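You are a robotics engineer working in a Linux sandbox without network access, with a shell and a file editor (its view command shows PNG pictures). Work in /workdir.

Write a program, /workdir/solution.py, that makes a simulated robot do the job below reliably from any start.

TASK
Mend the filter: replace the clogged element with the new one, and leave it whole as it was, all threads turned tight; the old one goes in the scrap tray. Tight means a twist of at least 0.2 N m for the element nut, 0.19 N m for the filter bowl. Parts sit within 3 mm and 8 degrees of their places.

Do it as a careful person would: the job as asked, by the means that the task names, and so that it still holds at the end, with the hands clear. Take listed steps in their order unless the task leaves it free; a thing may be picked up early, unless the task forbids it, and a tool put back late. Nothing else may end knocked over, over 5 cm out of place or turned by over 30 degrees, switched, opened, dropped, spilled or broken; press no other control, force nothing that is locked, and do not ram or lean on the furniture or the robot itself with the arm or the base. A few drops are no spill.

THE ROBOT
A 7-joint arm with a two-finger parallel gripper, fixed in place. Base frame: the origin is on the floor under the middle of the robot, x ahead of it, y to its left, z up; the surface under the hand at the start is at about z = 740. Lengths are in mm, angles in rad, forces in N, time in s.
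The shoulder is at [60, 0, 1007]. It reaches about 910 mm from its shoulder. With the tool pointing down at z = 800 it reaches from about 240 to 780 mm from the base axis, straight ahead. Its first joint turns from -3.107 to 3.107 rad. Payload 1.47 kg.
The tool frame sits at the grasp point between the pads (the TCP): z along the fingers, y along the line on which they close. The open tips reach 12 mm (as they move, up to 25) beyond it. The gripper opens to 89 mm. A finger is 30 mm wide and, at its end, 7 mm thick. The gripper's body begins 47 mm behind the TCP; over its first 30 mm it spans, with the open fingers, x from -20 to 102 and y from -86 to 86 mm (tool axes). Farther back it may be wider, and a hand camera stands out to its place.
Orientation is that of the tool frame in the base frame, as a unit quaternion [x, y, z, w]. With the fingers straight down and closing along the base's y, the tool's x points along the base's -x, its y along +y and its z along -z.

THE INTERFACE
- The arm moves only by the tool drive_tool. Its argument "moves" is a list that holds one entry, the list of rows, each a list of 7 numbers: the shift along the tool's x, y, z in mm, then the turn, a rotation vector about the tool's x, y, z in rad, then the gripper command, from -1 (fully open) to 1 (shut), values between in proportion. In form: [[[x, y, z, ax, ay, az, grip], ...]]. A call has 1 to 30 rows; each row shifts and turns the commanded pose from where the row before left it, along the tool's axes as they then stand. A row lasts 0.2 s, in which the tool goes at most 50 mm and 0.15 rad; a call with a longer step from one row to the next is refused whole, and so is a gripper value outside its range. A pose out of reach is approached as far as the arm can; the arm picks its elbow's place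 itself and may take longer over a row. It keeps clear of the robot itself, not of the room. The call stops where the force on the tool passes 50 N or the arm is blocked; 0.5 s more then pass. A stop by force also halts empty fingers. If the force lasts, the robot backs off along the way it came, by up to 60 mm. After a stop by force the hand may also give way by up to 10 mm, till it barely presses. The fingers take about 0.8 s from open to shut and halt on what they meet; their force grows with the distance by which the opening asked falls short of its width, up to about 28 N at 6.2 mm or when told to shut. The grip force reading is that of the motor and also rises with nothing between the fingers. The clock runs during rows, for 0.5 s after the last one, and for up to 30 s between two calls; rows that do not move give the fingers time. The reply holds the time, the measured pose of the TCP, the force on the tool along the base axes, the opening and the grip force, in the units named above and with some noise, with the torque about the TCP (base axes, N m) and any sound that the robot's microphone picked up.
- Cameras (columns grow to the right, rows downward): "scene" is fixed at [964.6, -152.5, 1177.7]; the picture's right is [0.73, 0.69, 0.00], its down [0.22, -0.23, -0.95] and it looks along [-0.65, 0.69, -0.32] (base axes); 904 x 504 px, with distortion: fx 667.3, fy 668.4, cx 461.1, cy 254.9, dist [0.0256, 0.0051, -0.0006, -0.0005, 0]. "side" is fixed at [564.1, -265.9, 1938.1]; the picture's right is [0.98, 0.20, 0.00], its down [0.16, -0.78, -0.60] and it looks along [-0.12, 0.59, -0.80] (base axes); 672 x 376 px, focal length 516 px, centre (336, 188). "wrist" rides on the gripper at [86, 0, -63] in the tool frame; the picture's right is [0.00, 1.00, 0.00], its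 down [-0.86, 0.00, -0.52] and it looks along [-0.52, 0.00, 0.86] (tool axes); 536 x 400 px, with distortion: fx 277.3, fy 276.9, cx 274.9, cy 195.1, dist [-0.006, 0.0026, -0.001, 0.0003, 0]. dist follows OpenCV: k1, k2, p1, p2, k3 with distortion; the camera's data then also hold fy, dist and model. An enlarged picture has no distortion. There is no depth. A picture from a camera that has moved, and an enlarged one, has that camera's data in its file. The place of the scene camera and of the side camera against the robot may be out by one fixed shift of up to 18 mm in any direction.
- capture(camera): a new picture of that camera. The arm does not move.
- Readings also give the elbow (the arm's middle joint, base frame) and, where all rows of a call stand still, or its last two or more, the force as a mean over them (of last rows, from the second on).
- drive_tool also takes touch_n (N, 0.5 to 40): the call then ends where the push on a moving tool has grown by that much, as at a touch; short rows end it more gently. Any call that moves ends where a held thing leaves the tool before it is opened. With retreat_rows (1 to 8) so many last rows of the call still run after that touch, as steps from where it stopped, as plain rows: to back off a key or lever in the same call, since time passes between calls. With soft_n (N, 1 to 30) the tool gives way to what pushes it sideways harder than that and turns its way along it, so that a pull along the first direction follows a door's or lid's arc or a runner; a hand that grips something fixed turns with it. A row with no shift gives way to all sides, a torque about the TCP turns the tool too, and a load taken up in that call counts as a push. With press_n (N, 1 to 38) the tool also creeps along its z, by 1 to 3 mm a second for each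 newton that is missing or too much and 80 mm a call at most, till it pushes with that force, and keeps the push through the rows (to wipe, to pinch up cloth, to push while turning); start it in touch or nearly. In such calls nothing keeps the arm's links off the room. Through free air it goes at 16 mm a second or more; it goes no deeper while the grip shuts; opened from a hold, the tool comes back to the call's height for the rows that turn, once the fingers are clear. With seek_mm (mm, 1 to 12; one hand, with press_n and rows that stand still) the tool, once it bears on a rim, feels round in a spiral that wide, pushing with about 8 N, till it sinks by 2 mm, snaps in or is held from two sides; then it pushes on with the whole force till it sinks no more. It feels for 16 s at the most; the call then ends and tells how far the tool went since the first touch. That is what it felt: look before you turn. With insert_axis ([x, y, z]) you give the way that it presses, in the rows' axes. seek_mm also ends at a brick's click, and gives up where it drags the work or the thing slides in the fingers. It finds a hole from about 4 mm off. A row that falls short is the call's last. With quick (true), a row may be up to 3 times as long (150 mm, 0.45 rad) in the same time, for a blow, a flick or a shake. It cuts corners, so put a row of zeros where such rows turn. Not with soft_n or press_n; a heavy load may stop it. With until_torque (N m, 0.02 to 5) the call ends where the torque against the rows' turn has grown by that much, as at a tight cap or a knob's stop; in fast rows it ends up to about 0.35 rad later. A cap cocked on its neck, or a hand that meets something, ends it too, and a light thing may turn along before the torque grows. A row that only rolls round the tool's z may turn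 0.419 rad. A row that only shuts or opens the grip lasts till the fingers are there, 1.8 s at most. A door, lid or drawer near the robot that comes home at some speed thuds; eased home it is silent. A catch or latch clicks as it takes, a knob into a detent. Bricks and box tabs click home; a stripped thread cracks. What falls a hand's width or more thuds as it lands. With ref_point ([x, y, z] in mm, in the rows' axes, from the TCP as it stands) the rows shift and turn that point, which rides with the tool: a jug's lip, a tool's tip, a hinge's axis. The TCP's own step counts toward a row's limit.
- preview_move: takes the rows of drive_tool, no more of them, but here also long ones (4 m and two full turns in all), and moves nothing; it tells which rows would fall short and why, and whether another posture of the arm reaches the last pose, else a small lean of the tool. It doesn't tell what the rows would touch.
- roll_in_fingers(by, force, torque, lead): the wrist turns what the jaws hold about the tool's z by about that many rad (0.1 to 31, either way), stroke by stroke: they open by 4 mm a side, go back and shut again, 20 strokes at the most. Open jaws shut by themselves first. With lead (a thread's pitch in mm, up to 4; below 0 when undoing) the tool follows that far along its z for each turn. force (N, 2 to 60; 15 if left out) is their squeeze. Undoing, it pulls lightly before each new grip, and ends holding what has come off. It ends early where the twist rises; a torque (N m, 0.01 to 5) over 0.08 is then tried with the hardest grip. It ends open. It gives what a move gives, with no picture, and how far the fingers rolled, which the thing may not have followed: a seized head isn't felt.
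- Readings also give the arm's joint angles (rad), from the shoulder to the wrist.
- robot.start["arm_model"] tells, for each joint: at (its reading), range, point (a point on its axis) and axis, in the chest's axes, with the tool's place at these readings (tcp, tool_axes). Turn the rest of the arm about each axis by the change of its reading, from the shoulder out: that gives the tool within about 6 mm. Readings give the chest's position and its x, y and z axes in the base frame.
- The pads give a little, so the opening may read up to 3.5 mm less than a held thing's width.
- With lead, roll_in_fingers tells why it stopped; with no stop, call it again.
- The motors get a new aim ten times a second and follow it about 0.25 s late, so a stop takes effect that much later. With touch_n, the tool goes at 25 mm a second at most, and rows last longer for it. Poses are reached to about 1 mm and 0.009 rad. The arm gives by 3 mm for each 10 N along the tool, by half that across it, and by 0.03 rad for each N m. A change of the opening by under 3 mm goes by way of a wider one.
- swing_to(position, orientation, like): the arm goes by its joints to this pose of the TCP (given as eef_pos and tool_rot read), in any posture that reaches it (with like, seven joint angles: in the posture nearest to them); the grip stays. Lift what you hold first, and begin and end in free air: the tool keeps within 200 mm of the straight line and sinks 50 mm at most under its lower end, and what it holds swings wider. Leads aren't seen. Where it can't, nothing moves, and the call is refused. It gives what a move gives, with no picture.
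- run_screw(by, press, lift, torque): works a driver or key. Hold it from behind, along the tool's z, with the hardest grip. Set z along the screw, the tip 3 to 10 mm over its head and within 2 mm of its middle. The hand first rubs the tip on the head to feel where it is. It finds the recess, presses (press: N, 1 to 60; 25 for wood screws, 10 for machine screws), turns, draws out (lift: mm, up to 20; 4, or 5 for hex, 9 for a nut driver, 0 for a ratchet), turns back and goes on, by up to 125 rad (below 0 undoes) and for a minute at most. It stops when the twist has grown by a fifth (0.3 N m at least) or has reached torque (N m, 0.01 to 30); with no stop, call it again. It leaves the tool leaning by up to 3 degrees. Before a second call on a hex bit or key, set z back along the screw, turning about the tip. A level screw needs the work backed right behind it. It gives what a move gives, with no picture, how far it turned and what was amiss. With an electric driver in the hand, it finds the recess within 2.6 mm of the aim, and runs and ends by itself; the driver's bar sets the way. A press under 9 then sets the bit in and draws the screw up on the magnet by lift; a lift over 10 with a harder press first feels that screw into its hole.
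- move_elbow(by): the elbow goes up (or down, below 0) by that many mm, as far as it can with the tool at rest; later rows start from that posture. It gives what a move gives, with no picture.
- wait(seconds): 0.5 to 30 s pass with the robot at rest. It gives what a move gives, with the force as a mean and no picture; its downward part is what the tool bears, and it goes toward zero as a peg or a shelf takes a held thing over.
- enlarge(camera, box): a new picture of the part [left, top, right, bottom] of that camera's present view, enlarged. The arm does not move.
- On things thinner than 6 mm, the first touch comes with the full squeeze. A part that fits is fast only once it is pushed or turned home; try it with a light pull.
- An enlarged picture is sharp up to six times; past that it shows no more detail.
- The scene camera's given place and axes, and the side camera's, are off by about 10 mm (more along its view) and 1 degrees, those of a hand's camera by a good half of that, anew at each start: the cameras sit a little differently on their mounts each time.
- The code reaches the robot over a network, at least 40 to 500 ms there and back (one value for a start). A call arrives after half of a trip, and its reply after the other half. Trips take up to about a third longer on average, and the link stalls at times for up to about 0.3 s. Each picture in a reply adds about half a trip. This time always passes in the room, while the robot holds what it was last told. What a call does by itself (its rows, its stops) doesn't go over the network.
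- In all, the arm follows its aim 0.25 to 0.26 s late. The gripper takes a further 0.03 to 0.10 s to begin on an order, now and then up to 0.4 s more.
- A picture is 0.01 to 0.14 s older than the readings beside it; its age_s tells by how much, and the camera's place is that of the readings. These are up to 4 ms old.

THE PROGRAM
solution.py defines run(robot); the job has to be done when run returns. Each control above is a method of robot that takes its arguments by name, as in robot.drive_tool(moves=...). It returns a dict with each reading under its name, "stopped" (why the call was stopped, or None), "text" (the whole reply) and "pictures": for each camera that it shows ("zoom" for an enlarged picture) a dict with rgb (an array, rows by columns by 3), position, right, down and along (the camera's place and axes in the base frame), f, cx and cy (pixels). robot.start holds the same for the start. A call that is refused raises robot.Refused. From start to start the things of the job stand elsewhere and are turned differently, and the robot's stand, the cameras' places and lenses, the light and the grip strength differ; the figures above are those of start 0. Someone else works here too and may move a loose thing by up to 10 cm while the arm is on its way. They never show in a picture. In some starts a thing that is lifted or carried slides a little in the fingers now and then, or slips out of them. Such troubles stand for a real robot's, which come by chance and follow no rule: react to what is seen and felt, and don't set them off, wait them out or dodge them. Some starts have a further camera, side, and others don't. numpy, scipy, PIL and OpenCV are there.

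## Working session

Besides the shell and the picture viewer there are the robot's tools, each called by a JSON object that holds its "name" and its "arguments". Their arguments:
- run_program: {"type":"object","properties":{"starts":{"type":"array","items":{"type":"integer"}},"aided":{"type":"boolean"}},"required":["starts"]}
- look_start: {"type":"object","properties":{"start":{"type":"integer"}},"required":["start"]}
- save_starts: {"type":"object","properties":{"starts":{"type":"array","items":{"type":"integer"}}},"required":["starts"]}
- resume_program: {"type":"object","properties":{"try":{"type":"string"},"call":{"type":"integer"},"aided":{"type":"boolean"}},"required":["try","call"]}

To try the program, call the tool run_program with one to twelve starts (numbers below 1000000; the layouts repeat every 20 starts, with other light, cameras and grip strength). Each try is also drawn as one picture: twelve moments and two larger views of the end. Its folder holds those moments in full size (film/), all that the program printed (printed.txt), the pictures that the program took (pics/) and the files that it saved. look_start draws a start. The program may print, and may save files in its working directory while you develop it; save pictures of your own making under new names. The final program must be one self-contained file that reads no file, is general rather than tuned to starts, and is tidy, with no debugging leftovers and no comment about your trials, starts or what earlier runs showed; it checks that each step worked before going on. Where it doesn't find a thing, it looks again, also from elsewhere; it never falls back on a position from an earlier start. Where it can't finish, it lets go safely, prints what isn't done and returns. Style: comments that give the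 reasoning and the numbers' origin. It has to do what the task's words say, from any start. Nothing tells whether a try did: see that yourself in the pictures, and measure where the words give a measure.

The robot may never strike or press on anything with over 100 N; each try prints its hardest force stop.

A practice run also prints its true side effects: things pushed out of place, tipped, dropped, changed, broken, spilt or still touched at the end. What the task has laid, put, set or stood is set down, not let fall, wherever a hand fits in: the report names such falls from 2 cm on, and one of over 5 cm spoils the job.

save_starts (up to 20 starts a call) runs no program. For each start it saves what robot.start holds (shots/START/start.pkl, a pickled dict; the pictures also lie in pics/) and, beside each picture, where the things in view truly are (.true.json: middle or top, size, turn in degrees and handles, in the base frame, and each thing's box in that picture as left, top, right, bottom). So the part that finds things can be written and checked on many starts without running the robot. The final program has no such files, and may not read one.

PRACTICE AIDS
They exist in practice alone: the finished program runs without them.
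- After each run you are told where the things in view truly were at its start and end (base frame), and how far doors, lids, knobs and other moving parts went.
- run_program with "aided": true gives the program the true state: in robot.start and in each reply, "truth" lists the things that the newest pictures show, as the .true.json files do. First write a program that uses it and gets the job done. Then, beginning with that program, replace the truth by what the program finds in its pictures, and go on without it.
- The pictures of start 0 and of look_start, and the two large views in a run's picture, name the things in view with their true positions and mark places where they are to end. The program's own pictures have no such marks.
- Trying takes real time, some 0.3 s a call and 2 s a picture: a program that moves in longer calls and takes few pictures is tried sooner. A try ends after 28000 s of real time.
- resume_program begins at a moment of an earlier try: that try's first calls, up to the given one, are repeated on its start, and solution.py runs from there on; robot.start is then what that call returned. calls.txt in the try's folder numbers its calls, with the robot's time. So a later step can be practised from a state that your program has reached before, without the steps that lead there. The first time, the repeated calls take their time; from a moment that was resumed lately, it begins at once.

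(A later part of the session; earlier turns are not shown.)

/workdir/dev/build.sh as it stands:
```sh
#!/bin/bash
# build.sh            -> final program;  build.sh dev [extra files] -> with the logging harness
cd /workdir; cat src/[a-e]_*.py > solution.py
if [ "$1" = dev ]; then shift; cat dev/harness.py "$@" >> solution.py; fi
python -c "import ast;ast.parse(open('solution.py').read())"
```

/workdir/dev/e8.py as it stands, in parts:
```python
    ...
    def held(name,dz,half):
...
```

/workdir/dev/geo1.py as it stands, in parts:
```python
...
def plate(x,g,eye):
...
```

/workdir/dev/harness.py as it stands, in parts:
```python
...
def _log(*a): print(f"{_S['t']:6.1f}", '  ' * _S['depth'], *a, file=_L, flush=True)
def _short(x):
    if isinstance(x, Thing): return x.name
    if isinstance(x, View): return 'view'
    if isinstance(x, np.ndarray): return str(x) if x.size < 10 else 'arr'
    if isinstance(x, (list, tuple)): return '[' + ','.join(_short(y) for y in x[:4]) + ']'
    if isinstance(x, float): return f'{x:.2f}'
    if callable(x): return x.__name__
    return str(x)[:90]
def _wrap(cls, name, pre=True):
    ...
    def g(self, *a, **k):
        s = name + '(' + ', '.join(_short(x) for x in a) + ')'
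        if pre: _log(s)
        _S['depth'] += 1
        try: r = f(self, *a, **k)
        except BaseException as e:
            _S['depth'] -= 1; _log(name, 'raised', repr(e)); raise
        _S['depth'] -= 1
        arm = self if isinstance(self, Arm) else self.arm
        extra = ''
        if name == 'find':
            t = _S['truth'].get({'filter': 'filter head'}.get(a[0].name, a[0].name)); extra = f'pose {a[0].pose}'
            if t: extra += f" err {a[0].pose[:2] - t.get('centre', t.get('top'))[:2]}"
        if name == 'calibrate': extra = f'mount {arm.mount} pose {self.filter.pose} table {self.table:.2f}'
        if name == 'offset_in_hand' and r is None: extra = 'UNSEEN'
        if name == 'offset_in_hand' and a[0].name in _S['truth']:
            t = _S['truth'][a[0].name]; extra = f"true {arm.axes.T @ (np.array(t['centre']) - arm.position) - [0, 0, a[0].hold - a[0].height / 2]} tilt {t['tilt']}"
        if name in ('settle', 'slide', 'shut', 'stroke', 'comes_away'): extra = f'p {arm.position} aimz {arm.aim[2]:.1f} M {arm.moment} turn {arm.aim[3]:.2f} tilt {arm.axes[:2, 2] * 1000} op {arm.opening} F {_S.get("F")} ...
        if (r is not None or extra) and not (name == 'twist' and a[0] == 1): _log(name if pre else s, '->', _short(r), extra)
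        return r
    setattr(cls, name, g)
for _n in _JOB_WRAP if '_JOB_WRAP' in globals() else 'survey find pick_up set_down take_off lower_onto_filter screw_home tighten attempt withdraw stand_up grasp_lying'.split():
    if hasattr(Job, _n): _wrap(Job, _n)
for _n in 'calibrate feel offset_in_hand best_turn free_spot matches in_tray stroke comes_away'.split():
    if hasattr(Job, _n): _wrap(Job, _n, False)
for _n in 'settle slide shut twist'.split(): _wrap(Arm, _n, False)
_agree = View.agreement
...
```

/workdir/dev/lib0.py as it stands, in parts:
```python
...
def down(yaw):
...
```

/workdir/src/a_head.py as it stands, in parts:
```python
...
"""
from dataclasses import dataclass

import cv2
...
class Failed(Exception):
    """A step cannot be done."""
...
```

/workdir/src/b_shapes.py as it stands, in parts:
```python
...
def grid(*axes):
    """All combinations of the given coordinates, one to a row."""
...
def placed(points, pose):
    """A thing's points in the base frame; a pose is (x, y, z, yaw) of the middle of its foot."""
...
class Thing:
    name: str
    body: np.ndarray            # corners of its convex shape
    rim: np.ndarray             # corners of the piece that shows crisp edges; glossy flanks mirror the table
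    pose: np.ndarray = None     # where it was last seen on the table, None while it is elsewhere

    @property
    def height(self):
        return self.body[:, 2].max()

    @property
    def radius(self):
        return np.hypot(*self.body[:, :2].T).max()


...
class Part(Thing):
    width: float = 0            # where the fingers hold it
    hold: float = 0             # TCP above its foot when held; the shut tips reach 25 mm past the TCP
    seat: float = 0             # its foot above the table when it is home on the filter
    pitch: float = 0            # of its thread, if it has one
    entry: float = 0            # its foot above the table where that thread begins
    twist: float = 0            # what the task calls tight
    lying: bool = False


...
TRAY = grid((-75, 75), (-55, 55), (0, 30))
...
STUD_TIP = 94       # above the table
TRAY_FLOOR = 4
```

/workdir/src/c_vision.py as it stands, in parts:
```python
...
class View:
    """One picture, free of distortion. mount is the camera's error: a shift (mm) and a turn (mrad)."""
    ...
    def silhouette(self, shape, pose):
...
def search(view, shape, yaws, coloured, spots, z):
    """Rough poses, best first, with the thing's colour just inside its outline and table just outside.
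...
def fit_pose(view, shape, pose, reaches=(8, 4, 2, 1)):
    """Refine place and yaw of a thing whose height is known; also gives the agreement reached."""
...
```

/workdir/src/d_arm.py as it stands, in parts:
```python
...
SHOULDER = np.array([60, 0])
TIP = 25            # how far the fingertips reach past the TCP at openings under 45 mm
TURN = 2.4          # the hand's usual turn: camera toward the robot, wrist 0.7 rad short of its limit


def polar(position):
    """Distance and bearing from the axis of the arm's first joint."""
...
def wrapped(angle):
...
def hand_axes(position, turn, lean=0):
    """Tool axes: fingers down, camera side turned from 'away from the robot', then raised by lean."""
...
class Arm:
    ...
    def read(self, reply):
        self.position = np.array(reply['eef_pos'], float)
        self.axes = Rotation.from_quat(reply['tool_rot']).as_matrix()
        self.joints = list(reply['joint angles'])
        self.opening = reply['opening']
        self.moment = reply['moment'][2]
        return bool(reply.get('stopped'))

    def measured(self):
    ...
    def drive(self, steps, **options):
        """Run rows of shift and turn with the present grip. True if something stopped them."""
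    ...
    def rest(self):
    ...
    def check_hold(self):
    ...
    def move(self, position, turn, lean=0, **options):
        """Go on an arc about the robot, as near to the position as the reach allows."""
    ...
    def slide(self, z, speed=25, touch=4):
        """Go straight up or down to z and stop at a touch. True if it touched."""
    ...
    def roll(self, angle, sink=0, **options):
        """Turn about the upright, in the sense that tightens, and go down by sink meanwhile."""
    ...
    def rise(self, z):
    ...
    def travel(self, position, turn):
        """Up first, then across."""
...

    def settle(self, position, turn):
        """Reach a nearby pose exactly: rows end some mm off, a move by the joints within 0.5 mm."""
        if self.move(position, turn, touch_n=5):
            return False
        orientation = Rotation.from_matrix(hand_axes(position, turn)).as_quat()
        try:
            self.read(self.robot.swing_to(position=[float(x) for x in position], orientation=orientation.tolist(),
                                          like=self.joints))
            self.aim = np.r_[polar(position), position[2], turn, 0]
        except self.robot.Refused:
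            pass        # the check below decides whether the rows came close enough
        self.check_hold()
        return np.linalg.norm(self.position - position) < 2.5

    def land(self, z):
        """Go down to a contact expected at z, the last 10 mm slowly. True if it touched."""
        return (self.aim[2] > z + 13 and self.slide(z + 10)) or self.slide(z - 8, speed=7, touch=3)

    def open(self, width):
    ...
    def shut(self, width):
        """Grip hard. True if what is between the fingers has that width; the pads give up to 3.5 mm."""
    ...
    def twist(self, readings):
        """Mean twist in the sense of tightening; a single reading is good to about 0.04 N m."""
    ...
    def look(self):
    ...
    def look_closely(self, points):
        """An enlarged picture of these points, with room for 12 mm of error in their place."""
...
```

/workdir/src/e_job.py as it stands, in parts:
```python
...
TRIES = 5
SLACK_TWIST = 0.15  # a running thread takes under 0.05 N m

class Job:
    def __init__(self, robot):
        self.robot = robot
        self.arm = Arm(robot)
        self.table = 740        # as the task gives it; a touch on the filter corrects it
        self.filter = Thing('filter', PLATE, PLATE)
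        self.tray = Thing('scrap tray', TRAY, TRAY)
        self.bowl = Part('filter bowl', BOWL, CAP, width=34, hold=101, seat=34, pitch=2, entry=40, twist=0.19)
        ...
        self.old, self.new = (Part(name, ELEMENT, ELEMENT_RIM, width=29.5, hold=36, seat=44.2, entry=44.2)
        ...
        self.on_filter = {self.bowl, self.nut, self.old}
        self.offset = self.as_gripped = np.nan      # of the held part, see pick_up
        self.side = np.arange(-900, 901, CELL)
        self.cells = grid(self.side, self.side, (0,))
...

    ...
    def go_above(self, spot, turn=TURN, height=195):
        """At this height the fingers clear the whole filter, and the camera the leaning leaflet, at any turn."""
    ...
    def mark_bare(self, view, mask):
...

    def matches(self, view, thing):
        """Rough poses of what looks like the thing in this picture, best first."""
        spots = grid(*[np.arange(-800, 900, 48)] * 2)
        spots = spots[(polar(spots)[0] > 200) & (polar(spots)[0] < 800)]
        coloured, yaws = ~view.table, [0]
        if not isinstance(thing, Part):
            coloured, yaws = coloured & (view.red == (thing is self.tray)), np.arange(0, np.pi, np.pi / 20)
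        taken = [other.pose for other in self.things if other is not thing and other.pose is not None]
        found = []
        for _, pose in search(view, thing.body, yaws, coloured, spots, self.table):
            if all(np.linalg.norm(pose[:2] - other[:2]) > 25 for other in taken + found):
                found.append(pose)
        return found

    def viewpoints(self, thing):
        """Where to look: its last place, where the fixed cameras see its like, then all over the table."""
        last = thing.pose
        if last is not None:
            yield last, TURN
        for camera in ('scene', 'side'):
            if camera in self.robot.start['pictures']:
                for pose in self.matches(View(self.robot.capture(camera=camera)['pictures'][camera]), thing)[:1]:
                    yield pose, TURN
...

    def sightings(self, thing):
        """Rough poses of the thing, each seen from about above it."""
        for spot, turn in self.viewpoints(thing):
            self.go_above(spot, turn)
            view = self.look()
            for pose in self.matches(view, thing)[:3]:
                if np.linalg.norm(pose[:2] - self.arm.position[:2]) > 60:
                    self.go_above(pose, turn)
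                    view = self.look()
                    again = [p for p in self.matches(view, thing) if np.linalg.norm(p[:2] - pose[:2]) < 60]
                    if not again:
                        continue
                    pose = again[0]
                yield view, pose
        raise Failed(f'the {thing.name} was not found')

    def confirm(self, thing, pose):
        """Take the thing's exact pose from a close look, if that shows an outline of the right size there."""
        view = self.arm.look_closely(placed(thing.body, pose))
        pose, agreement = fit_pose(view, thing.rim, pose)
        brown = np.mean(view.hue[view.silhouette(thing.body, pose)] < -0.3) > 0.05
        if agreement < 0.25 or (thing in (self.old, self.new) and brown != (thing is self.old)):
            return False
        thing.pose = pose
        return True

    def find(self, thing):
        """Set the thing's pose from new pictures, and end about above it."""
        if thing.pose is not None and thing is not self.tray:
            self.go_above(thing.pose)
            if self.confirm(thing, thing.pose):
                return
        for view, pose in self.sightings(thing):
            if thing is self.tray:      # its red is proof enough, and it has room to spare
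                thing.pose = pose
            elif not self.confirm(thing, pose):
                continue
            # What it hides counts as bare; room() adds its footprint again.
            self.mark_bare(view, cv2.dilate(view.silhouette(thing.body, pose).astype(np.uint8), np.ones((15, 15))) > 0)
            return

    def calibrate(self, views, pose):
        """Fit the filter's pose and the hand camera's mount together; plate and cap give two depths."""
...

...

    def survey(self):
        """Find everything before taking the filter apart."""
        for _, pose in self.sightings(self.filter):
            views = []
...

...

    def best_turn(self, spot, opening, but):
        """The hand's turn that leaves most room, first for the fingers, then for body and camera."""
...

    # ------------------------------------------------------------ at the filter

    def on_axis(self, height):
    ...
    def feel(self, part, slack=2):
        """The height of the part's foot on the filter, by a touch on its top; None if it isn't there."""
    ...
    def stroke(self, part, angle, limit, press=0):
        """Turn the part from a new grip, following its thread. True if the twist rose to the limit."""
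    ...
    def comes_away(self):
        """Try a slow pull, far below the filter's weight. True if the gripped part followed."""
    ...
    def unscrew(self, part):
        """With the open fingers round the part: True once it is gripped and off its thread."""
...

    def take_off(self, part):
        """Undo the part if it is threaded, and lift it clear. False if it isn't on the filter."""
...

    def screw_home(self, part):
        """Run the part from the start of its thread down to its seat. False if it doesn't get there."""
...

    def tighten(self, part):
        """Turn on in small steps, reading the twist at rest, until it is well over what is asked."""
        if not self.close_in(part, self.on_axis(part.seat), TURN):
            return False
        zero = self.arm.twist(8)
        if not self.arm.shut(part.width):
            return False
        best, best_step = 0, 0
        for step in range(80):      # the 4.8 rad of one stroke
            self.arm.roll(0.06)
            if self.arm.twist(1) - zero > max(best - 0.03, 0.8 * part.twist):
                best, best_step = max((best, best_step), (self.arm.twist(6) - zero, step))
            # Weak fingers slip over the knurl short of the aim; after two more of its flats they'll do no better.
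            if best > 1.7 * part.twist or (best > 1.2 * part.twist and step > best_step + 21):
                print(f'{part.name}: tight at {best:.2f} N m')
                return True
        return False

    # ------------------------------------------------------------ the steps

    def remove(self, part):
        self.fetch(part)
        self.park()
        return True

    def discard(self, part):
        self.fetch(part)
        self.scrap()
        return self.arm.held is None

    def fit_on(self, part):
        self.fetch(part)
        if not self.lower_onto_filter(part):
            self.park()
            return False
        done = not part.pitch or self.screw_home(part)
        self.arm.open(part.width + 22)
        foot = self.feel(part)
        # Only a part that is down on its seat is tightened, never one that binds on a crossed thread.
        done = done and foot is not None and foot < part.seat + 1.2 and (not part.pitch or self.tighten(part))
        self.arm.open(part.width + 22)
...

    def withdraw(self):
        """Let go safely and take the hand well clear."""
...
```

```bash
cd /workdir; cp -r src src_015; python - <<'E'
import re
def sub(path, old, new, count=1):
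    s = open(path).read()
    assert s.count(old) >= 1, (path, old[:60])
    open(path, 'w').write(s.replace(old, new, count))
def between(path, a, b, new):
    s = open(path).read(); i = s.index(a); j = s.index(b, i) if b else len(s)
    open(path, 'w').write(s[:i] + new + s[j:])

A, B, C, D, E = ('src/' + n for n in ('a_head.py', 'b_shapes.py', 'c_vision.py', 'd_arm.py', 'e_job.py'))
sub(A, 'from dataclasses import dataclass\n', 'from dataclasses import dataclass, replace\n')

sub(B, '''    lying: bool = False
''', '''
    def on_its_side(self):
        """The part as it lies after a fall, its middle over the origin and its top toward x.

        It may have rolled up against something, so it is held by its ends if the fingers span them,
        and with the fingertips just above the 13 mm of the filter's plate.
        """
        x, y, z = self.body.T
        body = np.c_[z - self.height / 2, y, x + self.radius]
        width = self.height if self.height < 60 else 2 * self.radius
        return Part(self.name, body, body, width=width, hold=TIP + 16, lying=True)
''')
sub(B, '''    pose: np.ndarray = None     # where it was last seen on the table, None while it is elsewhere
''', '''    pose: np.ndarray = None     # where it was last seen on the table, None while it is elsewhere
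    lying: bool = False
''')
sub(B, "TRAY_FLOOR = 4\n", "TRAY_FLOOR = 4\nTIP = 25            # how far the fingertips reach past the TCP at openings under 45 mm\n")
sub(B, "    hold: float = 0             # TCP above its foot when held; the shut tips reach 25 mm past the TCP", "    hold: float = 0             # TCP above its foot when held")
sub(D, "TIP = 25            # how far the fingertips reach past the TCP at openings under 45 mm\n", "")

sub(D, "        self.moment = reply['moment'][2]\n", "        self.force = np.array(reply.get('mean force', reply['contact_force']), float)\n        self.moment = reply['moment'][2]\n")
between(D, "    def settle(", "    def land(", '''    def settle(self, position, turn, lean=0):
        """Reach a nearby pose exactly: rows end some mm off, a move by the joints within 0.5 mm."""
        if self.move(position, turn, lean, touch_n=5):
            return False
        orientation = Rotation.from_matrix(hand_axes(position, turn, lean)).as_quat()
        try:
            self.read(self.robot.swing_to(position=[float(x) for x in position], orientation=orientation.tolist(),
                                          like=self.joints))
            self.aim = np.r_[polar(position), position[2], turn, lean]
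        except self.robot.Refused:
            pass        # the check below decides whether the rows came close enough
        self.check_hold()
        return np.linalg.norm(self.position - position) < 2.5

    def relax(self):
        """Give way till the tool barely presses: the arm flexes 0.3 mm a newton along the tool, half that across."""
        self.rest()
        self.drive([np.r_[self.axes.T @ self.force * [0.15, 0.15, 0.3], 0, 0, 0], np.zeros(6), np.zeros(6)])
        self.aim = self.measured()
        self.check_hold()

    def seek(self):
        """Feel round for the way on under the held part, and press it home."""
        self.drive([np.zeros(6)] * 3, press_n=8, seek_mm=6)
        self.relax()

''')

sub(E, "        self.offset = self.as_gripped = np.nan      # of the held part, see pick_up\n", "")
sub(E, "SLACK_TWIST = 0.15", "AGREED = 0.28       # a true outline reaches 0.37 and more, a false one about 0.2 at most\nSLACK_TWIST = 0.15")
between(E, "    def matches(", "    def viewpoints(", '''    def matches(self, view, thing):
        """What looks like the thing in this picture, best first: (it or its fallen form, rough pose)."""
        spots = grid(*[np.arange(-800, 900, 48)] * 2)
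        spots = spots[(polar(spots)[0] > 200) & (polar(spots)[0] < 800)]
        if isinstance(thing, Part):
            coloured = ~view.table
            forms = [(thing, [0]), (thing.on_its_side(), np.arange(0, 2 * np.pi if thing is self.bowl else np.pi, np.pi / 12))]
        else:
            coloured = ~view.table & (view.red == (thing is self.tray))
            forms = [(thing, np.arange(0, np.pi, np.pi / 20))]
        rough = [(score, form, pose) for form, yaws in forms
                 for score, pose in search(view, form.body, yaws, coloured, spots, self.table)]
        others = [other.pose for other in self.things if other is not thing and other.pose is not None]
        found = []
        for _, form, pose in sorted(rough, key=lambda match: -match[0]):
            taken = others + [at for same, at in found if same is form]
            if all(np.linalg.norm(pose[:2] - at[:2]) > 25 for at in taken):
                found.append((form, pose))
        return found

''')
sub(E, "                for pose in self.matches(View(", "                for _, pose in self.matches(View(")
between(E, "    def sightings(", "    def calibrate(", '''    def sightings(self, thing):
        """Likenesses of the thing, each seen from about above it: (view, form, rough pose)."""
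        for spot, turn in self.viewpoints(thing):
            self.go_above(spot, turn)
            view = self.look()
            for form, pose in self.matches(view, thing)[:3]:
                nearby = [(form, pose)]
                if np.linalg.norm(pose[:2] - self.arm.position[:2]) > 60:
                    self.go_above(pose, turn)
                    view = self.look()
                    nearby = [(f, p) for f, p in self.matches(view, thing) if np.linalg.norm(p[:2] - pose[:2]) < 60]
                for match in nearby[:2]:
                    yield view, *match
        raise Failed(f'the {thing.name} was not found')

    def confirm(self, thing, form, pose):
        """Take the thing's exact pose from a close look, if that shows the outline of this form there."""
        view = self.arm.look_closely(placed(form.body, pose))
        pose, agreement = fit_pose(view, form.rim, pose)
        brown = np.mean(view.hue[view.silhouette(form.body, pose)] < -0.3) > 0.05
        if agreement < AGREED or (thing in (self.old, self.new) and brown != (thing is self.old)):
            return False
        thing.pose = form.pose = pose
        return True

    def find(self, thing):
        """Set the thing's pose from new pictures, and end about above it. Gives the thing, or its fallen form."""
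        if thing.pose is not None and thing is not self.tray:
            self.go_above(thing.pose)
            if self.confirm(thing, thing, thing.pose):
                return thing
        for view, form, pose in self.sightings(thing):
            if thing is self.tray:      # its red is proof enough, and it has room to spare
                thing.pose = pose
            elif not self.confirm(thing, form, pose):
                continue
            # What it hides counts as bare; room() adds its footprint again.
            self.mark_bare(view, cv2.dilate(view.silhouette(form.body, pose).astype(np.uint8), np.ones((15, 15))) > 0)
            return form

''')
sub(E, "for _, pose in self.sightings(self.filter):", "for _, _, pose in self.sightings(self.filter):")
between(E, "    def best_turn(", "    # ------------------------------------------------------------ at the filter", '''    def best_turn(self, spot, opening, but, turns=np.linspace(-TURN, TURN, 25)):
        """The hand's turn that leaves most room, first for the fingers, then for body and camera."""
        fingers = grid((-16, 0, 16), (-opening / 2 - 10, opening / 2 + 10), (0,))
        body = np.vstack([grid((-20, 20), (-70, 70), (0,)), grid((60, 110), (-25, 25), (0,))])
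        room = self.room(np.array([spot[:3] + np.vstack([fingers, body]) @ hand_axes(spot, turn).T for turn in turns]), but)
        score = 3 * room[:, :len(fingers)].min(axis=1).clip(0, 15) + room[:, len(fingers):].clip(0, 40).mean(axis=1)
        return turns[np.argmax(score - 0.3 * np.abs(turns - TURN))]

    def free_spot(self, but, reach=(330, 620), extent=(0,)):
        """The spot nearest to the hand with 100 mm of room, else the roomiest within that reach.

        extent names the points that need this room, by how much further from the robot they are.
        """
        radius, bearing = polar(self.cells)
        within = (radius > reach[0]) & (radius < reach[1])
        cells, outward = self.cells[within], np.c_[np.cos(bearing), np.sin(bearing)][within]
        room = self.room(np.array([cells[:, :2] + further * outward for further in extent]), but).min(axis=0)
        return cells[np.argmax(room.clip(0, 100) - 0.1 * np.linalg.norm(cells[:, :2] - self.arm.position[:2], axis=1))]

    # ------------------------------------------------------------ handling parts

    def close_in(self, part, foot, turn):
        """Lower the open fingers round a part. True if nothing was in their way."""
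        self.arm.open(part.width + 22)
        return (self.arm.settle(foot[:3] + [0, 0, part.height + TIP + 10], turn)
                and not self.arm.slide(foot[2] + part.hold))

    def between_fingers(self, part):
        """Someone may have moved the part since it was found. Along the tool's y the fingers centre it."""
        pose, agreement = fit_pose(self.arm.look_closely(placed(part.rim, part.pose)), part.rim, part.pose, (4, 2, 1))
        return agreement > AGREED and (np.abs(self.arm.axes.T @ (pose[:3] - self.arm.position))[:2] < [2.5, 4]).all()

    def grasp(self, part, turn):
        """Take hold of a part that was just found. True if it is in the hand."""
        self.go_above(part.pose, turn)
        if self.close_in(part, part.pose, turn) and (part.lying or self.between_fingers(part)):
            if self.arm.shut(part.width):
                self.arm.held = part
                return True
            self.arm.open(part.width + 22)
        return False

    def set_down(self, spot, turn, floor=0):
        """Put the held part on a floor that high over the table. False if it met something else."""
        part = self.arm.held
        self.go_above(spot, turn)
        z = self.table + floor + part.hold
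        # A part that has slid in the fingers touches early, but not by as much as a thing in the way.
        if not self.arm.land(z) or self.arm.position[2] > z + 10:
            self.bare &= np.linalg.norm(self.cells[:, :2] - spot[:2], axis=1) > 50
            return False
        part.pose = np.r_[self.arm.position[:2], self.table + floor, 0]
        self.arm.open(part.width + 16)
        self.arm.slide(self.table + floor + part.height + TIP + 15)
        return True

    def park(self):
        part = self.arm.held
        for _ in range(TRIES):
            spot = self.free_spot(part)
            if self.set_down(spot, self.best_turn(spot, part.width + 16, part)):
                return
        raise Failed('no free place to set a part down')

    def heading(self, fallen):
        """The hand's turn that puts the camera over a fallen part's top; only the bowl's ends differ."""
        turn = wrapped(fallen.pose[3] - polar(fallen.pose)[1])
        return turn if fallen.name == self.bowl.name else wrapped(2 * turn) / 2

    def lay_out(self, part, fallen):
        """Lay a fallen part, top away from the robot, where the leaning hand has room and reach."""
        heading = self.heading(fallen)
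        turns = wrapped(heading + np.array([0, np.pi]) + (np.pi / 2 if fallen.width == part.height else 0))
        turn = self.best_turn(fallen.pose, fallen.width + 22, part, turns[np.abs(turns) < WRIST_LIMIT])
        if not self.grasp(fallen, turn):
            return False
        turn = np.clip(wrapped(turn - heading), -WRIST_LIMIT, WRIST_LIMIT)
        if not any(self.set_down(self.free_spot(part, (400, 550), (-100, 0, 60)), turn) for _ in range(TRIES)):
            raise Failed('no free place to stand a part up')
        part.pose = fallen.pose
        return True

    def stand_up(self, part, fallen):
        """Grip the part across with the hand leaning back, tip it a quarter turn and set it on its foot.

        At leans of -0.5 and 1.07 rad, camera and wrist clear the table and the fingers' corners reach
        29 and 26 mm down. The pads then cover a part whose middle is 12 mm short of the TCP.
        """
        turn = self.heading(fallen)
        outward = hand_axes(fallen.pose, turn)[:, 0]
        above = fallen.pose[:3] + 12 * outward + [0, 0, 110]
        gripped = replace(part, width=2 * part.radius)
        self.go_above(above, turn)
        self.arm.open(gripped.width + 22)
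        if self.arm.settle(above, turn, -0.5) and not self.arm.slide(self.table + 32) and self.arm.shut(gripped.width):
            self.arm.held = gripped
            self.arm.slide(above[2])
            self.arm.move(above, turn, np.pi / 2 - 0.5, touch_n=8)
            self.arm.land(self.table + part.height / 2 + 12)
            part.pose = np.r_[(above + (32 - part.radius) * outward)[:2], self.table, 0]
        self.arm.open(gripped.width + 16)
        self.arm.slide(above[2] + 50)
        self.arm.move(above + [0, 0, 50], turn)

    def pick_up(self, part):
        """Get a part on the table into the hand, upright."""
        laid = None
        for _ in range(2 * TRIES):
            form = self.find(part)
            if not form.lying:
                if self.grasp(part, self.best_turn(part.pose, part.width + 22, part)):
                    return
            elif laid is not None and np.linalg.norm(form.pose[:2] - laid[:2]) < 25 and abs(self.heading(form)) < 0.7:
                self.stand_up(part, form)
            elif self.lay_out(part, form):
                laid = part.pose
        raise Failed(f'the {part.name} could not be picked up')

    def tray_is_filled(self):
        """True if a patch of an element's size interrupts the red of the tray's floor."""
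        self.find(self.tray)
        self.go_above(self.tray.pose, turn=0)       # from here the fingers hide none of it
        view = self.look()
        hue = view.hue[view.silhouette(TRAY * [0.85, 0.8, 0.5], self.tray.pose) & ~view.table]
        return np.mean(hue > np.median(hue) + 0.4) > 0.02

''')
between(E, "    def take_off(", "    def screw_home(", '''    def draw_off(self, part):
        """Lift the held part clear of the stud, giving way where it rubs. False if it stays caught."""
        for _ in range(TRIES):
            if not self.arm.slide(self.table + STUD_TIP + 10 + part.hold, touch=5):
                return True
            self.arm.relax()
        self.arm.slide(self.table + part.seat + part.hold, speed=8)
        return False

    def take_off(self, part):
        """Undo the part if it is threaded, and lift it clear. False if it isn't on the filter."""
        for _ in range(TRIES):
            self.find(self.filter)
            foot = self.feel(part)
            if foot is None:
                return False
            if self.close_in(part, self.on_axis(foot), TURN) and self.unscrew(part):
                self.arm.held = part
                if self.draw_off(part):
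                    return True
            self.arm.open(part.width + 22)
        raise Failed(f'the {part.name} does not come off')

    def fetch(self, part):
        """Get the part into the hand, from wherever it is."""
        if self.arm.held is not part and not (part in self.on_filter and self.take_off(part)):
            self.on_filter.discard(part)
            self.pick_up(part)
        self.on_filter.discard(part)
        part.pose = None

    def lower_onto_filter(self, part):
        """Leave the held part on its seat or the start of its thread. False if it is still held."""
        self.find(self.filter)
        if not self.arm.settle(self.on_axis(STUD_TIP + 8 + part.hold), TURN):
            return False
        z = self.table + part.entry + part.hold
        self.arm.slide(z - 5, speed=8, touch=3)
        for _ in range(3):      # it may stop on the stud's tip, and again on the shoulder below
            if self.arm.position[2] > z + 2.5:
                self.arm.seek()
        astray = np.linalg.norm(self.arm.position[:2] - self.filter.pose[:2]) > 6.5
        # A part that resists a pull has caught its thread, at whatever height the fingers hold it.
        if (astray or abs(self.arm.position[2] - z) > 2.5) and (not part.pitch or self.comes_away()) and self.draw_off(part):
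            return False
        self.on_filter.add(part)
        self.arm.open(part.width + 22)
        return True

''')
between(E, "    def tighten(", "    def withdraw(", '''    def tighten(self, part):
        """Turn on in small steps, reading the twist at rest, until it is well over what is asked."""
        if not self.close_in(part, self.on_axis(part.seat), TURN):
            return False
        zero = self.arm.twist(8)
        if not self.arm.shut(part.width):
            return False
        best, aim = 0, 1.7 * part.twist
        for step in range(80):      # the 4.8 rad of one stroke
            self.arm.roll(0.06)
            if self.arm.twist(1) - zero > max(best - 0.03, 0.8 * part.twist):
                best = max(best, self.arm.twist(6) - zero)
            # The fingers may slip over the knurl short of the aim; after three of its flats they do no better.
            if best > aim or (best > 1.15 * part.twist and step > 30):
                break
        if best < aim:
            # Driven briskly over the knurl's corners, they take the part a few degrees further.
            for _ in range(2):
                self.stroke(part, 2 * TURN, 3 * part.twist)
        print(f'{part.name}: {best:.2f} N m measured, {part.twist} asked')
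        return best > part.twist

    # ------------------------------------------------------------ the steps

    def remove(self, part):
        self.fetch(part)
        self.park()
        return True

    def discard(self, part):
        # An element that slipped out may have landed in the tray.
        if self.arm.held or part in self.on_filter or not self.tray_is_filled():
            self.fetch(part)
            self.find(self.tray)
            turn = self.best_turn(self.tray.pose, part.width + 16, self.tray)
            return self.set_down(self.tray.pose, turn, TRAY_FLOOR) and self.tray_is_filled()
        return True

    def fit_on(self, part):
        self.fetch(part)
        if not self.lower_onto_filter(part):
            self.park()     # a new grip holds it centred and upright again
            return False
        done = not part.pitch or self.screw_home(part)
        self.arm.open(part.width + 22)
        foot = self.feel(part)
        # Only a part that is down on its seat is tightened, never one that binds on a crossed thread.
        done = done and foot is not None and foot < part.seat + 1.2 and (not part.pitch or self.tighten(part))
        self.arm.open(part.width + 22)
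        return done

    def attempt(self, step, part):
        for _ in range(TRIES):
            try:
                if step(part):
                    return
            except Slipped:
                print(f'the {part.name} slipped out of the fingers')
                part.pose = np.r_[self.arm.position[:2], self.table, 0]
                if np.linalg.norm(part.pose[:2] - self.filter.pose[:2]) < 20:
                    self.on_filter.add(part)    # it may have dropped onto the stud; a touch will tell
        raise Failed('too many tries')

''')
sub(D, "TURN = 2.4          # the hand's usual turn: camera toward the robot, wrist 0.7 rad short of its limit\n", "TURN = 2.4          # the hand's usual turn: camera toward the robot, wrist 0.7 rad short of its limit\nWRIST_LIMIT = 2.8   # the greatest turn used\n")

H = 'dev/harness.py'
sub(H, "stand_up grasp_lying'", "stand_up lay_out grasp draw_off'")
sub(H, "offset_in_hand best_turn free_spot matches in_tray", "between_fingers best_turn free_spot matches tray_is_filled")
sub(H, "'settle slide shut twist'", "'settle slide shut twist seek relax'")
sub(H, "('settle', 'slide', 'shut', 'stroke', 'comes_away')", "('settle', 'slide', 'shut', 'stroke', 'comes_away', 'seek', 'relax')")
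sub(H, "if isinstance(x, Thing): return x.name", "if isinstance(x, Thing): return x.name + ('/L' if x.lying else '')")
sub(H, "err {a[0].pose[:2] - t.get('centre', t.get('top'))[:2]}\"", "err {a[0].pose[:2] - t.get('centre', t.get('top'))[:2]} true z {t.get('centre', t.get('top'))[2]} tilt {t.get('tilt')}\"")
between(H, "        if name == 'offset_in_hand' and r is None", "        if name in ('settle'", "")
E
cat > dev/x3.py <<'E'

import os
def _experiment(robot):
    # practice: let parts go during a carry, then recover them
    job = Job(robot); arm = job.arm; T = _S['truth']
    k = int(os.getcwd().split('start')[-1]); rng = np.random.default_rng(k)
    job.survey()
    part = [job.new, job.bowl, job.nut][k % 3]
    if part is job.nut: job.attempt(job.remove, job.bowl)
    for n in range(4):
        job.fetch(part)
        spot = job.free_spot(part); turn = rng.uniform(-2, 2)
        arm.travel(np.r_[spot[:2], job.table + part.hold + (110 if n % 2 else 70)], turn)
        lean = rng.uniform(0.5, 1.0) if part is not job.nut or n % 2 else 1.45
        if abs(turn) > 0.6: arm.move(np.r_[spot[:2], arm.aim[2]], rng.uniform(-0.6, 0.6))
        arm.move(np.r_[spot[:2], arm.aim[2]], arm.aim[3], lean)
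        if lean > 1.4: arm.slide(job.table + 60)
        arm.open(part.width + 30); arm.rise(job.table + 200); arm.move(np.r_[spot[:2], arm.aim[2]], arm.aim[3])
        part.pose = np.r_[arm.position[:2], job.table, 0]
        robot.capture(camera='wrist'); _log('DROPPED', T.get(part.name))
    job.fetch(part)
    if part is job.new:
        job.find(job.tray); _log('EMPTY'); job.tray_is_filled()
        arm.move(np.r_[job.tray.pose[:2], job.table + 90], 0); arm.open(60); arm.rise(job.table + 200); job.tray_is_filled()
    else:
        job.attempt(job.fit_on, part)
    job.withdraw()
E
dev/build.sh dev dev/x3.py
```

```text
(no output)
```

{"name": "run_program", "arguments": {"starts": [21,22,23,24,25,26,27,28,29], "aided": true}}

```text
start 21: the program crashed; ended at 527 s after 222 calls; force stops 0; side effects: none; picture: runs/017_start21/film.png
truly, at the start (base frame, mm): filter head middle [396.0, 366.0, 787.0], turned -92.0 degrees; new element middle [634.0, 355.0, 759.0], turned 16.0 degrees; element nut middle [396.0, 366.0, 829.0], turned -92.0 degrees; filter bowl middle [396.0, 366.0, 819.0], turned -92.0 degrees; clogged element middle [396.0, 366.0, 803.0], turned -92.0 degrees; scrap tray top [240.0, 648.0, 744.0], turned -45.0 degrees
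truly, at the end (base frame, mm): filter head middle [396.0, 366.0, 787.0], turned -92.0 degrees; new element middle [682.0, 194.0, 759.0], turned -170.0 degrees; element nut middle [396.0, 366.0, 829.0], turned -92.0 degrees; filter bowl middle [396.0, 366.0, 819.0], turned -92.0 degrees; clogged element middle [396.0, 366.0, 803.0], turned -92.0 degrees; scrap tray top [240.0, 648.0, 744.0], turned -45.0 degrees
Traceback (most recent call last):
  File "solution.py", line 1011, in run
    try: (_experiment if '_experiment' in globals() else _run)(_Spy(robot))
         ~~~~~~~~~~~~~~~~~~~~~~~~~~~~~~~~~~~~~~~~~~~~~~~~~~~~~^^^^^^^^^^^^^
  File "solution.py", line 1029, in _experiment
    arm.move(np.r_[spot[:2], arm.aim[2]], arm.aim[3], lean)
    ~~~~~~~~^^^^^^^^^^^^^^^^^^^^^^^^^^^^^^^^^^^^^^^^^^^^^^^
  File "solution.py", line 346, in move
    return self.go(np.array([min(radius, farthest(position[2])), bearing, position[2], turn, lean]), **options)
           ~~~~~~~^^^^^^^^^^^^^^^^^^^^^^^^^^^^^^^^^^^^^^^^^^^^^^^^^^^^^^^^^^^^^^^^^^^^^^^^^^^^^^^^^^^^^^^^^^^^^
  File "solution.py", line 340, in go
    self.check_hold()
    ~~~~~~~~~~~~~~~^^
  File "solution.py", line 321, in check_hold
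    raise Slipped
<run_path>.Slipped

start 22: the program crashed; ended at 508 s after 257 calls; force stops 0; side effects: gf element is still touched; picture: runs/017_start22/film.png
truly, at the start (base frame, mm): filter head middle [363.0, 590.0, 787.0], turned 3.0 degrees; new element middle [480.0, 498.0, 759.0], turned -20.0 degrees; element nut middle [363.0, 590.0, 829.0], turned 3.0 degrees; filter bowl middle [363.0, 590.0, 819.0], turned 3.0 degrees; clogged element middle [363.0, 590.0, 803.0], turned 3.0 degrees; scrap tray top [169.0, 719.0, 744.0], turned -45.0 degrees
truly, at the end (base frame, mm): filter head middle [363.0, 591.0, 787.0], turned 3.0 degrees; new element middle [505.0, 487.0, 759.0], turned -18.0 degrees; element nut middle [363.0, 591.0, 829.0], turned 3.0 degrees; filter bowl middle [456.0, 512.0, 768.0], turned 141.0 degrees; clogged element middle [363.0, 591.0, 803.0], turned 3.0 degrees; scrap tray top [169.0, 719.0, 744.0], turned -45.0 degrees; filter leaflet middle [572.0, 810.0, 873.0], turned -47.0 degrees; scrap tray middle [169.0, 719.0, 755.0], turned -45.0 degrees
Traceback (most recent call last):
  File "solution.py", line 1011, in run
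    try: (_experiment if '_experiment' in globals() else _run)(_Spy(robot))
         ~~~~~~~~~~~~~~~~~~~~~~~~~~~~~~~~~~~~~~~~~~~~~~~~~~~~~^^^^^^^^^^^^^
  File "solution.py", line 1024, in _experiment
    job.fetch(part)
    ~~~~~~~~~^^^^^^
  File "solution.py", line 815, in fetch
    self.pick_up(part)
    ~~~~~~~~~~~~^^^^^^
  File "solution.py", line 962, in g
    try: r = f(self, *a, **k)
             ~^^^^^^^^^^^^^^^
  File "solution.py", line 712, in pick_up
    raise Failed(f'the {part.name} could not be picked up')
<run_path>.Failed: the filter bowl could not be picked up

start 23: the program crashed; ended at 764 s after 329 calls; force stops 0; side effects: none; picture: runs/017_start23/film.png
truly, at the start (base frame, mm): filter head middle [466.0, 45.0, 787.0], turned -71.0 degrees; new element middle [519.0, -120.0, 759.0], turned -152.0 degrees; element nut middle [466.0, 45.0, 829.0], turned -71.0 degrees; filter bowl middle [466.0, 45.0, 819.0], turned -71.0 degrees; clogged element middle [466.0, 45.0, 803.0], turned -71.0 degrees; scrap tray top [578.0, 239.0, 744.0], turned -90.0 degrees; scrap tray middle [578.0, 239.0, 755.0], turned -90.0 degrees
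truly, at the end (base frame, mm): filter head middle [466.0, 44.0, 787.0], turned -71.0 degrees; new element middle [519.0, -120.0, 759.0], turned -152.0 degrees; element nut middle [360.0, -119.0, 747.0], turned -112.0 degrees; filter bowl middle [409.0, 221.0, 785.0], turned 139.0 degrees; clogged element middle [466.0, 44.0, 803.0], turned -71.0 degrees; scrap tray top [578.0, 239.0, 744.0], turned -90.0 degrees; filter leaflet middle [733.0, -181.0, 873.0], turned -82.0 degrees; scrap tray middle [578.0, 239.0, 755.0], turned -90.0 degrees
Traceback (most recent call last):
  File "solution.py", line 1011, in run
    try: (_experiment if '_experiment' in globals() else _run)(_Spy(robot))
         ~~~~~~~~~~~~~~~~~~~~~~~~~~~~~~~~~~~~~~~~~~~~~~~~~~~~~^^^^^^^^^^^^^
  File "solution.py", line 1024, in _experiment
    job.fetch(part)
    ~~~~~~~~~^^^^^^
  File "solution.py", line 815, in fetch
    self.pick_up(part)
    ~~~~~~~~~~~~^^^^^^
  File "solution.py", line 962, in g
    try: r = f(self, *a, **k)
             ~^^^^^^^^^^^^^^^
  File "solution.py", line 712, in pick_up
    raise Failed(f'the {part.name} could not be picked up')
<run_path>.Failed: the element nut could not be picked up

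start 24: the program crashed; ended at 403 s after 175 calls; force stops 0; side effects: none; picture: runs/017_start24/film.png
truly, at the start (base frame, mm): filter head middle [418.0, -68.0, 787.0], turned -83.0 degrees; new element middle [623.0, -270.0, 759.0], turned -105.0 degrees; element nut middle [418.0, -68.0, 829.0], turned -83.0 degrees; filter bowl middle [418.0, -68.0, 819.0], turned -83.0 degrees; clogged element middle [418.0, -68.0, 803.0], turned -83.0 degrees; scrap tray top [578.0, 239.0, 744.0], turned -90.0 degrees
truly, at the end (base frame, mm): filter head middle [418.0, -68.0, 787.0], turned -83.0 degrees; new element middle [470.0, -334.0, 759.0], turned 141.0 degrees; element nut middle [418.0, -68.0, 829.0], turned -83.0 degrees; filter bowl middle [418.0, -68.0, 819.0], turned -83.0 degrees; clogged element middle [418.0, -68.0, 803.0], turned -83.0 degrees; scrap tray top [578.0, 239.0, 744.0], turned -90.0 degrees; filter leaflet middle [817.0, -144.0, 873.0], turned -103.0 degrees
Traceback (most recent call last):
  File "solution.py", line 1011, in run
    try: (_experiment if '_experiment' in globals() else _run)(_Spy(robot))
         ~~~~~~~~~~~~~~~~~~~~~~~~~~~~~~~~~~~~~~~~~~~~~~~~~~~~~^^^^^^^^^^^^^
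  File "solution.py", line 1026, in _experiment
    arm.travel(np.r_[spot[:2], job.table + part.hold + (110 if n % 2 else 70)], turn)
    ~~~~~~~~~~^^^^^^^^^^^^^^^^^^^^^^^^^^^^^^^^^^^^^^^^^^^^^^^^^^^^^^^^^^^^^^^^^^^^^^^
  File "solution.py", line 363, in travel
    if self.move(position, turn):
       ~~~~~~~~~^^^^^^^^^^^^^^^^
  File "solution.py", line 346, in move
    return self.go(np.array([min(radius, farthest(position[2])), bearing, position[2], turn, lean]), **options)
           ~~~~~~~^^^^^^^^^^^^^^^^^^^^^^^^^^^^^^^^^^^^^^^^^^^^^^^^^^^^^^^^^^^^^^^^^^^^^^^^^^^^^^^^^^^^^^^^^^^^^
  File "solution.py", line 340, in go
    self.check_hold()
    ~~~~~~~~~~~~~~~^^
  File "solution.py", line 321, in check_hold
    raise Slipped
<run_path>.Slipped

start 25: the program crashed; ended at 220 s after 101 calls; force stops 0; side effects: none; picture: runs/017_start25/film.png
truly, at the start (base frame, mm): filter head middle [366.0, 501.0, 787.0], turned -34.0 degrees; new element middle [463.0, 359.0, 759.0], turned -176.0 degrees; element nut middle [366.0, 501.0, 829.0], turned -34.0 degrees; filter bowl middle [366.0, 501.0, 819.0], turned -34.0 degrees; clogged element middle [366.0, 501.0, 803.0], turned -34.0 degrees; scrap tray top [275.0, 684.0, 744.0], turned -45.0 degrees
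truly, at the end (base frame, mm): filter head middle [366.0, 501.0, 787.0], turned -34.0 degrees; new element middle [463.0, 359.0, 759.0], turned -176.0 degrees; element nut middle [366.0, 501.0, 829.0], turned -34.0 degrees; filter bowl middle [330.0, 410.0, 768.0], turned 64.0 degrees; clogged element middle [366.0, 501.0, 803.0], turned -34.0 degrees; scrap tray top [275.0, 684.0, 744.0], turned -45.0 degrees; scrap tray middle [275.0, 684.0, 755.0], turned -45.0 degrees; filter leaflet middle [617.0, 694.0, 873.0], turned -41.0 degrees
Traceback (most recent call last):
  File "solution.py", line 1011, in run
    try: (_experiment if '_experiment' in globals() else _run)(_Spy(robot))
         ~~~~~~~~~~~~~~~~~~~~~~~~~~~~~~~~~~~~~~~~~~~~~~~~~~~~~^^^^^^^^^^^^^
  File "solution.py", line 1026, in _experiment
    arm.travel(np.r_[spot[:2], job.table + part.hold + (110 if n % 2 else 70)], turn)
    ~~~~~~~~~~^^^^^^^^^^^^^^^^^^^^^^^^^^^^^^^^^^^^^^^^^^^^^^^^^^^^^^^^^^^^^^^^^^^^^^^
  File "solution.py", line 363, in travel
    if self.move(position, turn):
       ~~~~~~~~~^^^^^^^^^^^^^^^^
  File "solution.py", line 346, in move
    return self.go(np.array([min(radius, farthest(position[2])), bearing, position[2], turn, lean]), **options)
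           ~~~~~~~^^^^^^^^^^^^^^^^^^^^^^^^^^^^^^^^^^^^^^^^^^^^^^^^^^^^^^^^^^^^^^^^^^^^^^^^^^^^^^^^^^^^^^^^^^^^^
  File "solution.py", line 340, in go
    self.check_hold()
    ~~~~~~~~~~~~~~~^^
  File "solution.py", line 321, in check_hold
    raise Slipped
<run_path>.Slipped

start 26: the program crashed; ended at 486 s after 214 calls; force stops 0; side effects: none; picture: runs/017_start26/film.png
truly, at the start (base frame, mm): filter head middle [567.0, -2.0, 787.0], turned -90.0 degrees; new element middle [375.0, 191.0, 759.0], turned 46.0 degrees; element nut middle [567.0, -2.0, 829.0], turned -90.0 degrees; filter bowl middle [567.0, -2.0, 819.0], turned -90.0 degrees; clogged element middle [567.0, -2.0, 803.0], turned -90.0 degrees; scrap tray top [528.0, 339.0, 744.0], turned -90.0 degrees; scrap tray middle [528.0, 339.0, 755.0], turned -90.0 degrees
truly, at the end (base frame, mm): filter head middle [567.0, -2.0, 787.0], turned -89.0 degrees; new element middle [375.0, 191.0, 759.0], turned 46.0 degrees; element nut middle [567.0, -176.0, 747.0], turned 130.0 degrees; filter bowl middle [419.0, -4.0, 785.0], turned 122.0 degrees; clogged element middle [567.0, -2.0, 803.0], turned -89.0 degrees; scrap tray top [528.0, 339.0, 744.0], turned -90.0 degrees; filter leaflet middle [769.0, -17.0, 873.0], turned -96.0 degrees
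Traceback (most recent call last):
  File "solution.py", line 1011, in run
    try: (_experiment if '_experiment' in globals() else _run)(_Spy(robot))
         ~~~~~~~~~~~~~~~~~~~~~~~~~~~~~~~~~~~~~~~~~~~~~~~~~~~~~^^^^^^^^^^^^^
  File "solution.py", line 1026, in _experiment
    arm.travel(np.r_[spot[:2], job.table + part.hold + (110 if n % 2 else 70)], turn)
    ~~~~~~~~~~^^^^^^^^^^^^^^^^^^^^^^^^^^^^^^^^^^^^^^^^^^^^^^^^^^^^^^^^^^^^^^^^^^^^^^^
  File "solution.py", line 363, in travel
    if self.move(position, turn):
       ~~~~~~~~~^^^^^^^^^^^^^^^^
  File "solution.py", line 346, in move
    return self.go(np.array([min(radius, farthest(position[2])), bearing, position[2], turn, lean]), **options)
           ~~~~~~~^^^^^^^^^^^^^^^^^^^^^^^^^^^^^^^^^^^^^^^^^^^^^^^^^^^^^^^^^^^^^^^^^^^^^^^^^^^^^^^^^^^^^^^^^^^^^
  File "solution.py", line 340, in go
    self.check_hold()
    ~~~~~~~~~~~~~~~^^
  File "solution.py", line 321, in check_hold
    raise Slipped
<run_path>.Slipped

start 27: the program ran to its end; ended at 688 s after 309 calls; force stops 0; side effects: none; picture: runs/017_start27/film.png
truly, at the start (base frame, mm): filter head middle [330.0, 429.0, 787.0], turned -36.0 degrees; new element middle [533.0, 486.0, 759.0], turned 97.0 degrees; element nut middle [330.0, 429.0, 829.0], turned -36.0 degrees; filter bowl middle [330.0, 429.0, 819.0], turned -36.0 degrees; clogged element middle [330.0, 429.0, 803.0], turned -36.0 degrees; scrap tray top [275.0, 684.0, 744.0], turned -45.0 degrees
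truly, at the end (base frame, mm): filter head middle [330.0, 429.0, 787.0], turned -36.0 degrees; new element middle [277.0, 683.0, 763.0], turned 130.0 degrees; element nut middle [330.0, 429.0, 829.0], turned -36.0 degrees; filter bowl middle [330.0, 429.0, 819.0], turned -36.0 degrees; clogged element middle [330.0, 429.0, 803.0], turned -36.0 degrees; scrap tray top [275.0, 684.0, 744.0], turned -45.0 degrees; scrap tray middle [275.0, 684.0, 755.0], turned -45.0 degrees; filter leaflet middle [645.0, 688.0, 873.0], turned -59.0 degrees

start 28: the program ran to its end; ended at 933 s after 415 calls; force stops 0; side effects: none; picture: runs/017_start28/film.png
truly, at the start (base frame, mm): filter head middle [602.0, -203.0, 787.0], turned -86.0 degrees; new element middle [520.0, -54.0, 759.0], turned 162.0 degrees; element nut middle [602.0, -203.0, 829.0], turned -86.0 degrees; filter bowl middle [602.0, -203.0, 819.0], turned -86.0 degrees; clogged element middle [602.0, -203.0, 803.0], turned -86.0 degrees; scrap tray top [528.0, 339.0, 744.0], turned -90.0 degrees
truly, at the end (base frame, mm): filter head middle [602.0, -203.0, 787.0], turned -86.0 degrees; new element middle [520.0, -54.0, 759.0], turned 162.0 degrees; element nut middle [602.0, -203.0, 829.0], turned -86.0 degrees; filter bowl middle [602.0, -203.0, 819.0], turned -117.0 degrees; clogged element middle [602.0, -203.0, 803.0], turned -86.0 degrees; scrap tray top [528.0, 339.0, 744.0], turned -90.0 degrees; filter leaflet middle [833.0, 120.0, 873.0], turned -88.0 degrees
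the filter bowl slipped out of the fingers
filter bowl: 0.34 N m measured, 0.19 asked

start 29: the program crashed; ended at 794 s after 351 calls; force stops 0; side effects: none; picture: runs/017_start29/film.png
truly, at the start (base frame, mm): filter head middle [421.0, 322.0, 787.0], turned -1.0 degrees; new element middle [517.0, 206.0, 759.0], turned -79.0 degrees; element nut middle [421.0, 322.0, 829.0], turned -1.0 degrees; filter bowl middle [421.0, 322.0, 819.0], turned -1.0 degrees; clogged element middle [421.0, 322.0, 803.0], turned -1.0 degrees; scrap tray top [240.0, 648.0, 744.0], turned -45.0 degrees
truly, at the end (base frame, mm): filter head middle [421.0, 323.0, 787.0], turned -1.0 degrees; new element middle [517.0, 206.0, 759.0], turned -79.0 degrees; element nut middle [296.0, 450.0, 753.0], turned -27.0 degrees; filter bowl middle [405.0, 175.0, 785.0], turned -12.0 degrees; clogged element middle [421.0, 323.0, 803.0], turned -1.0 degrees; scrap tray top [240.0, 648.0, 744.0], turned -45.0 degrees; scrap tray middle [240.0, 648.0, 755.0], turned -45.0 degrees; filter leaflet middle [688.0, 467.0, 873.0], turned -27.0 degrees
Traceback (most recent call last):
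  File "solution.py", line 1011, in run
    try: (_experiment if '_experiment' in globals() else _run)(_Spy(robot))
         ~~~~~~~~~~~~~~~~~~~~~~~~~~~~~~~~~~~~~~~~~~~~~~~~~~~~~^^^^^^^^^^^^^
  File "solution.py", line 1024, in _experiment
    job.fetch(part)
    ~~~~~~~~~^^^^^^
  File "solution.py", line 815, in fetch
    self.pick_up(part)
    ~~~~~~~~~~~~^^^^^^
  File "solution.py", line 962, in g
    try: r = f(self, *a, **k)
             ~^^^^^^^^^^^^^^^
  File "solution.py", line 712, in pick_up
    raise Failed(f'the {part.name} could not be picked up')
<run_path>.Failed: the element nut could not be picked up
```

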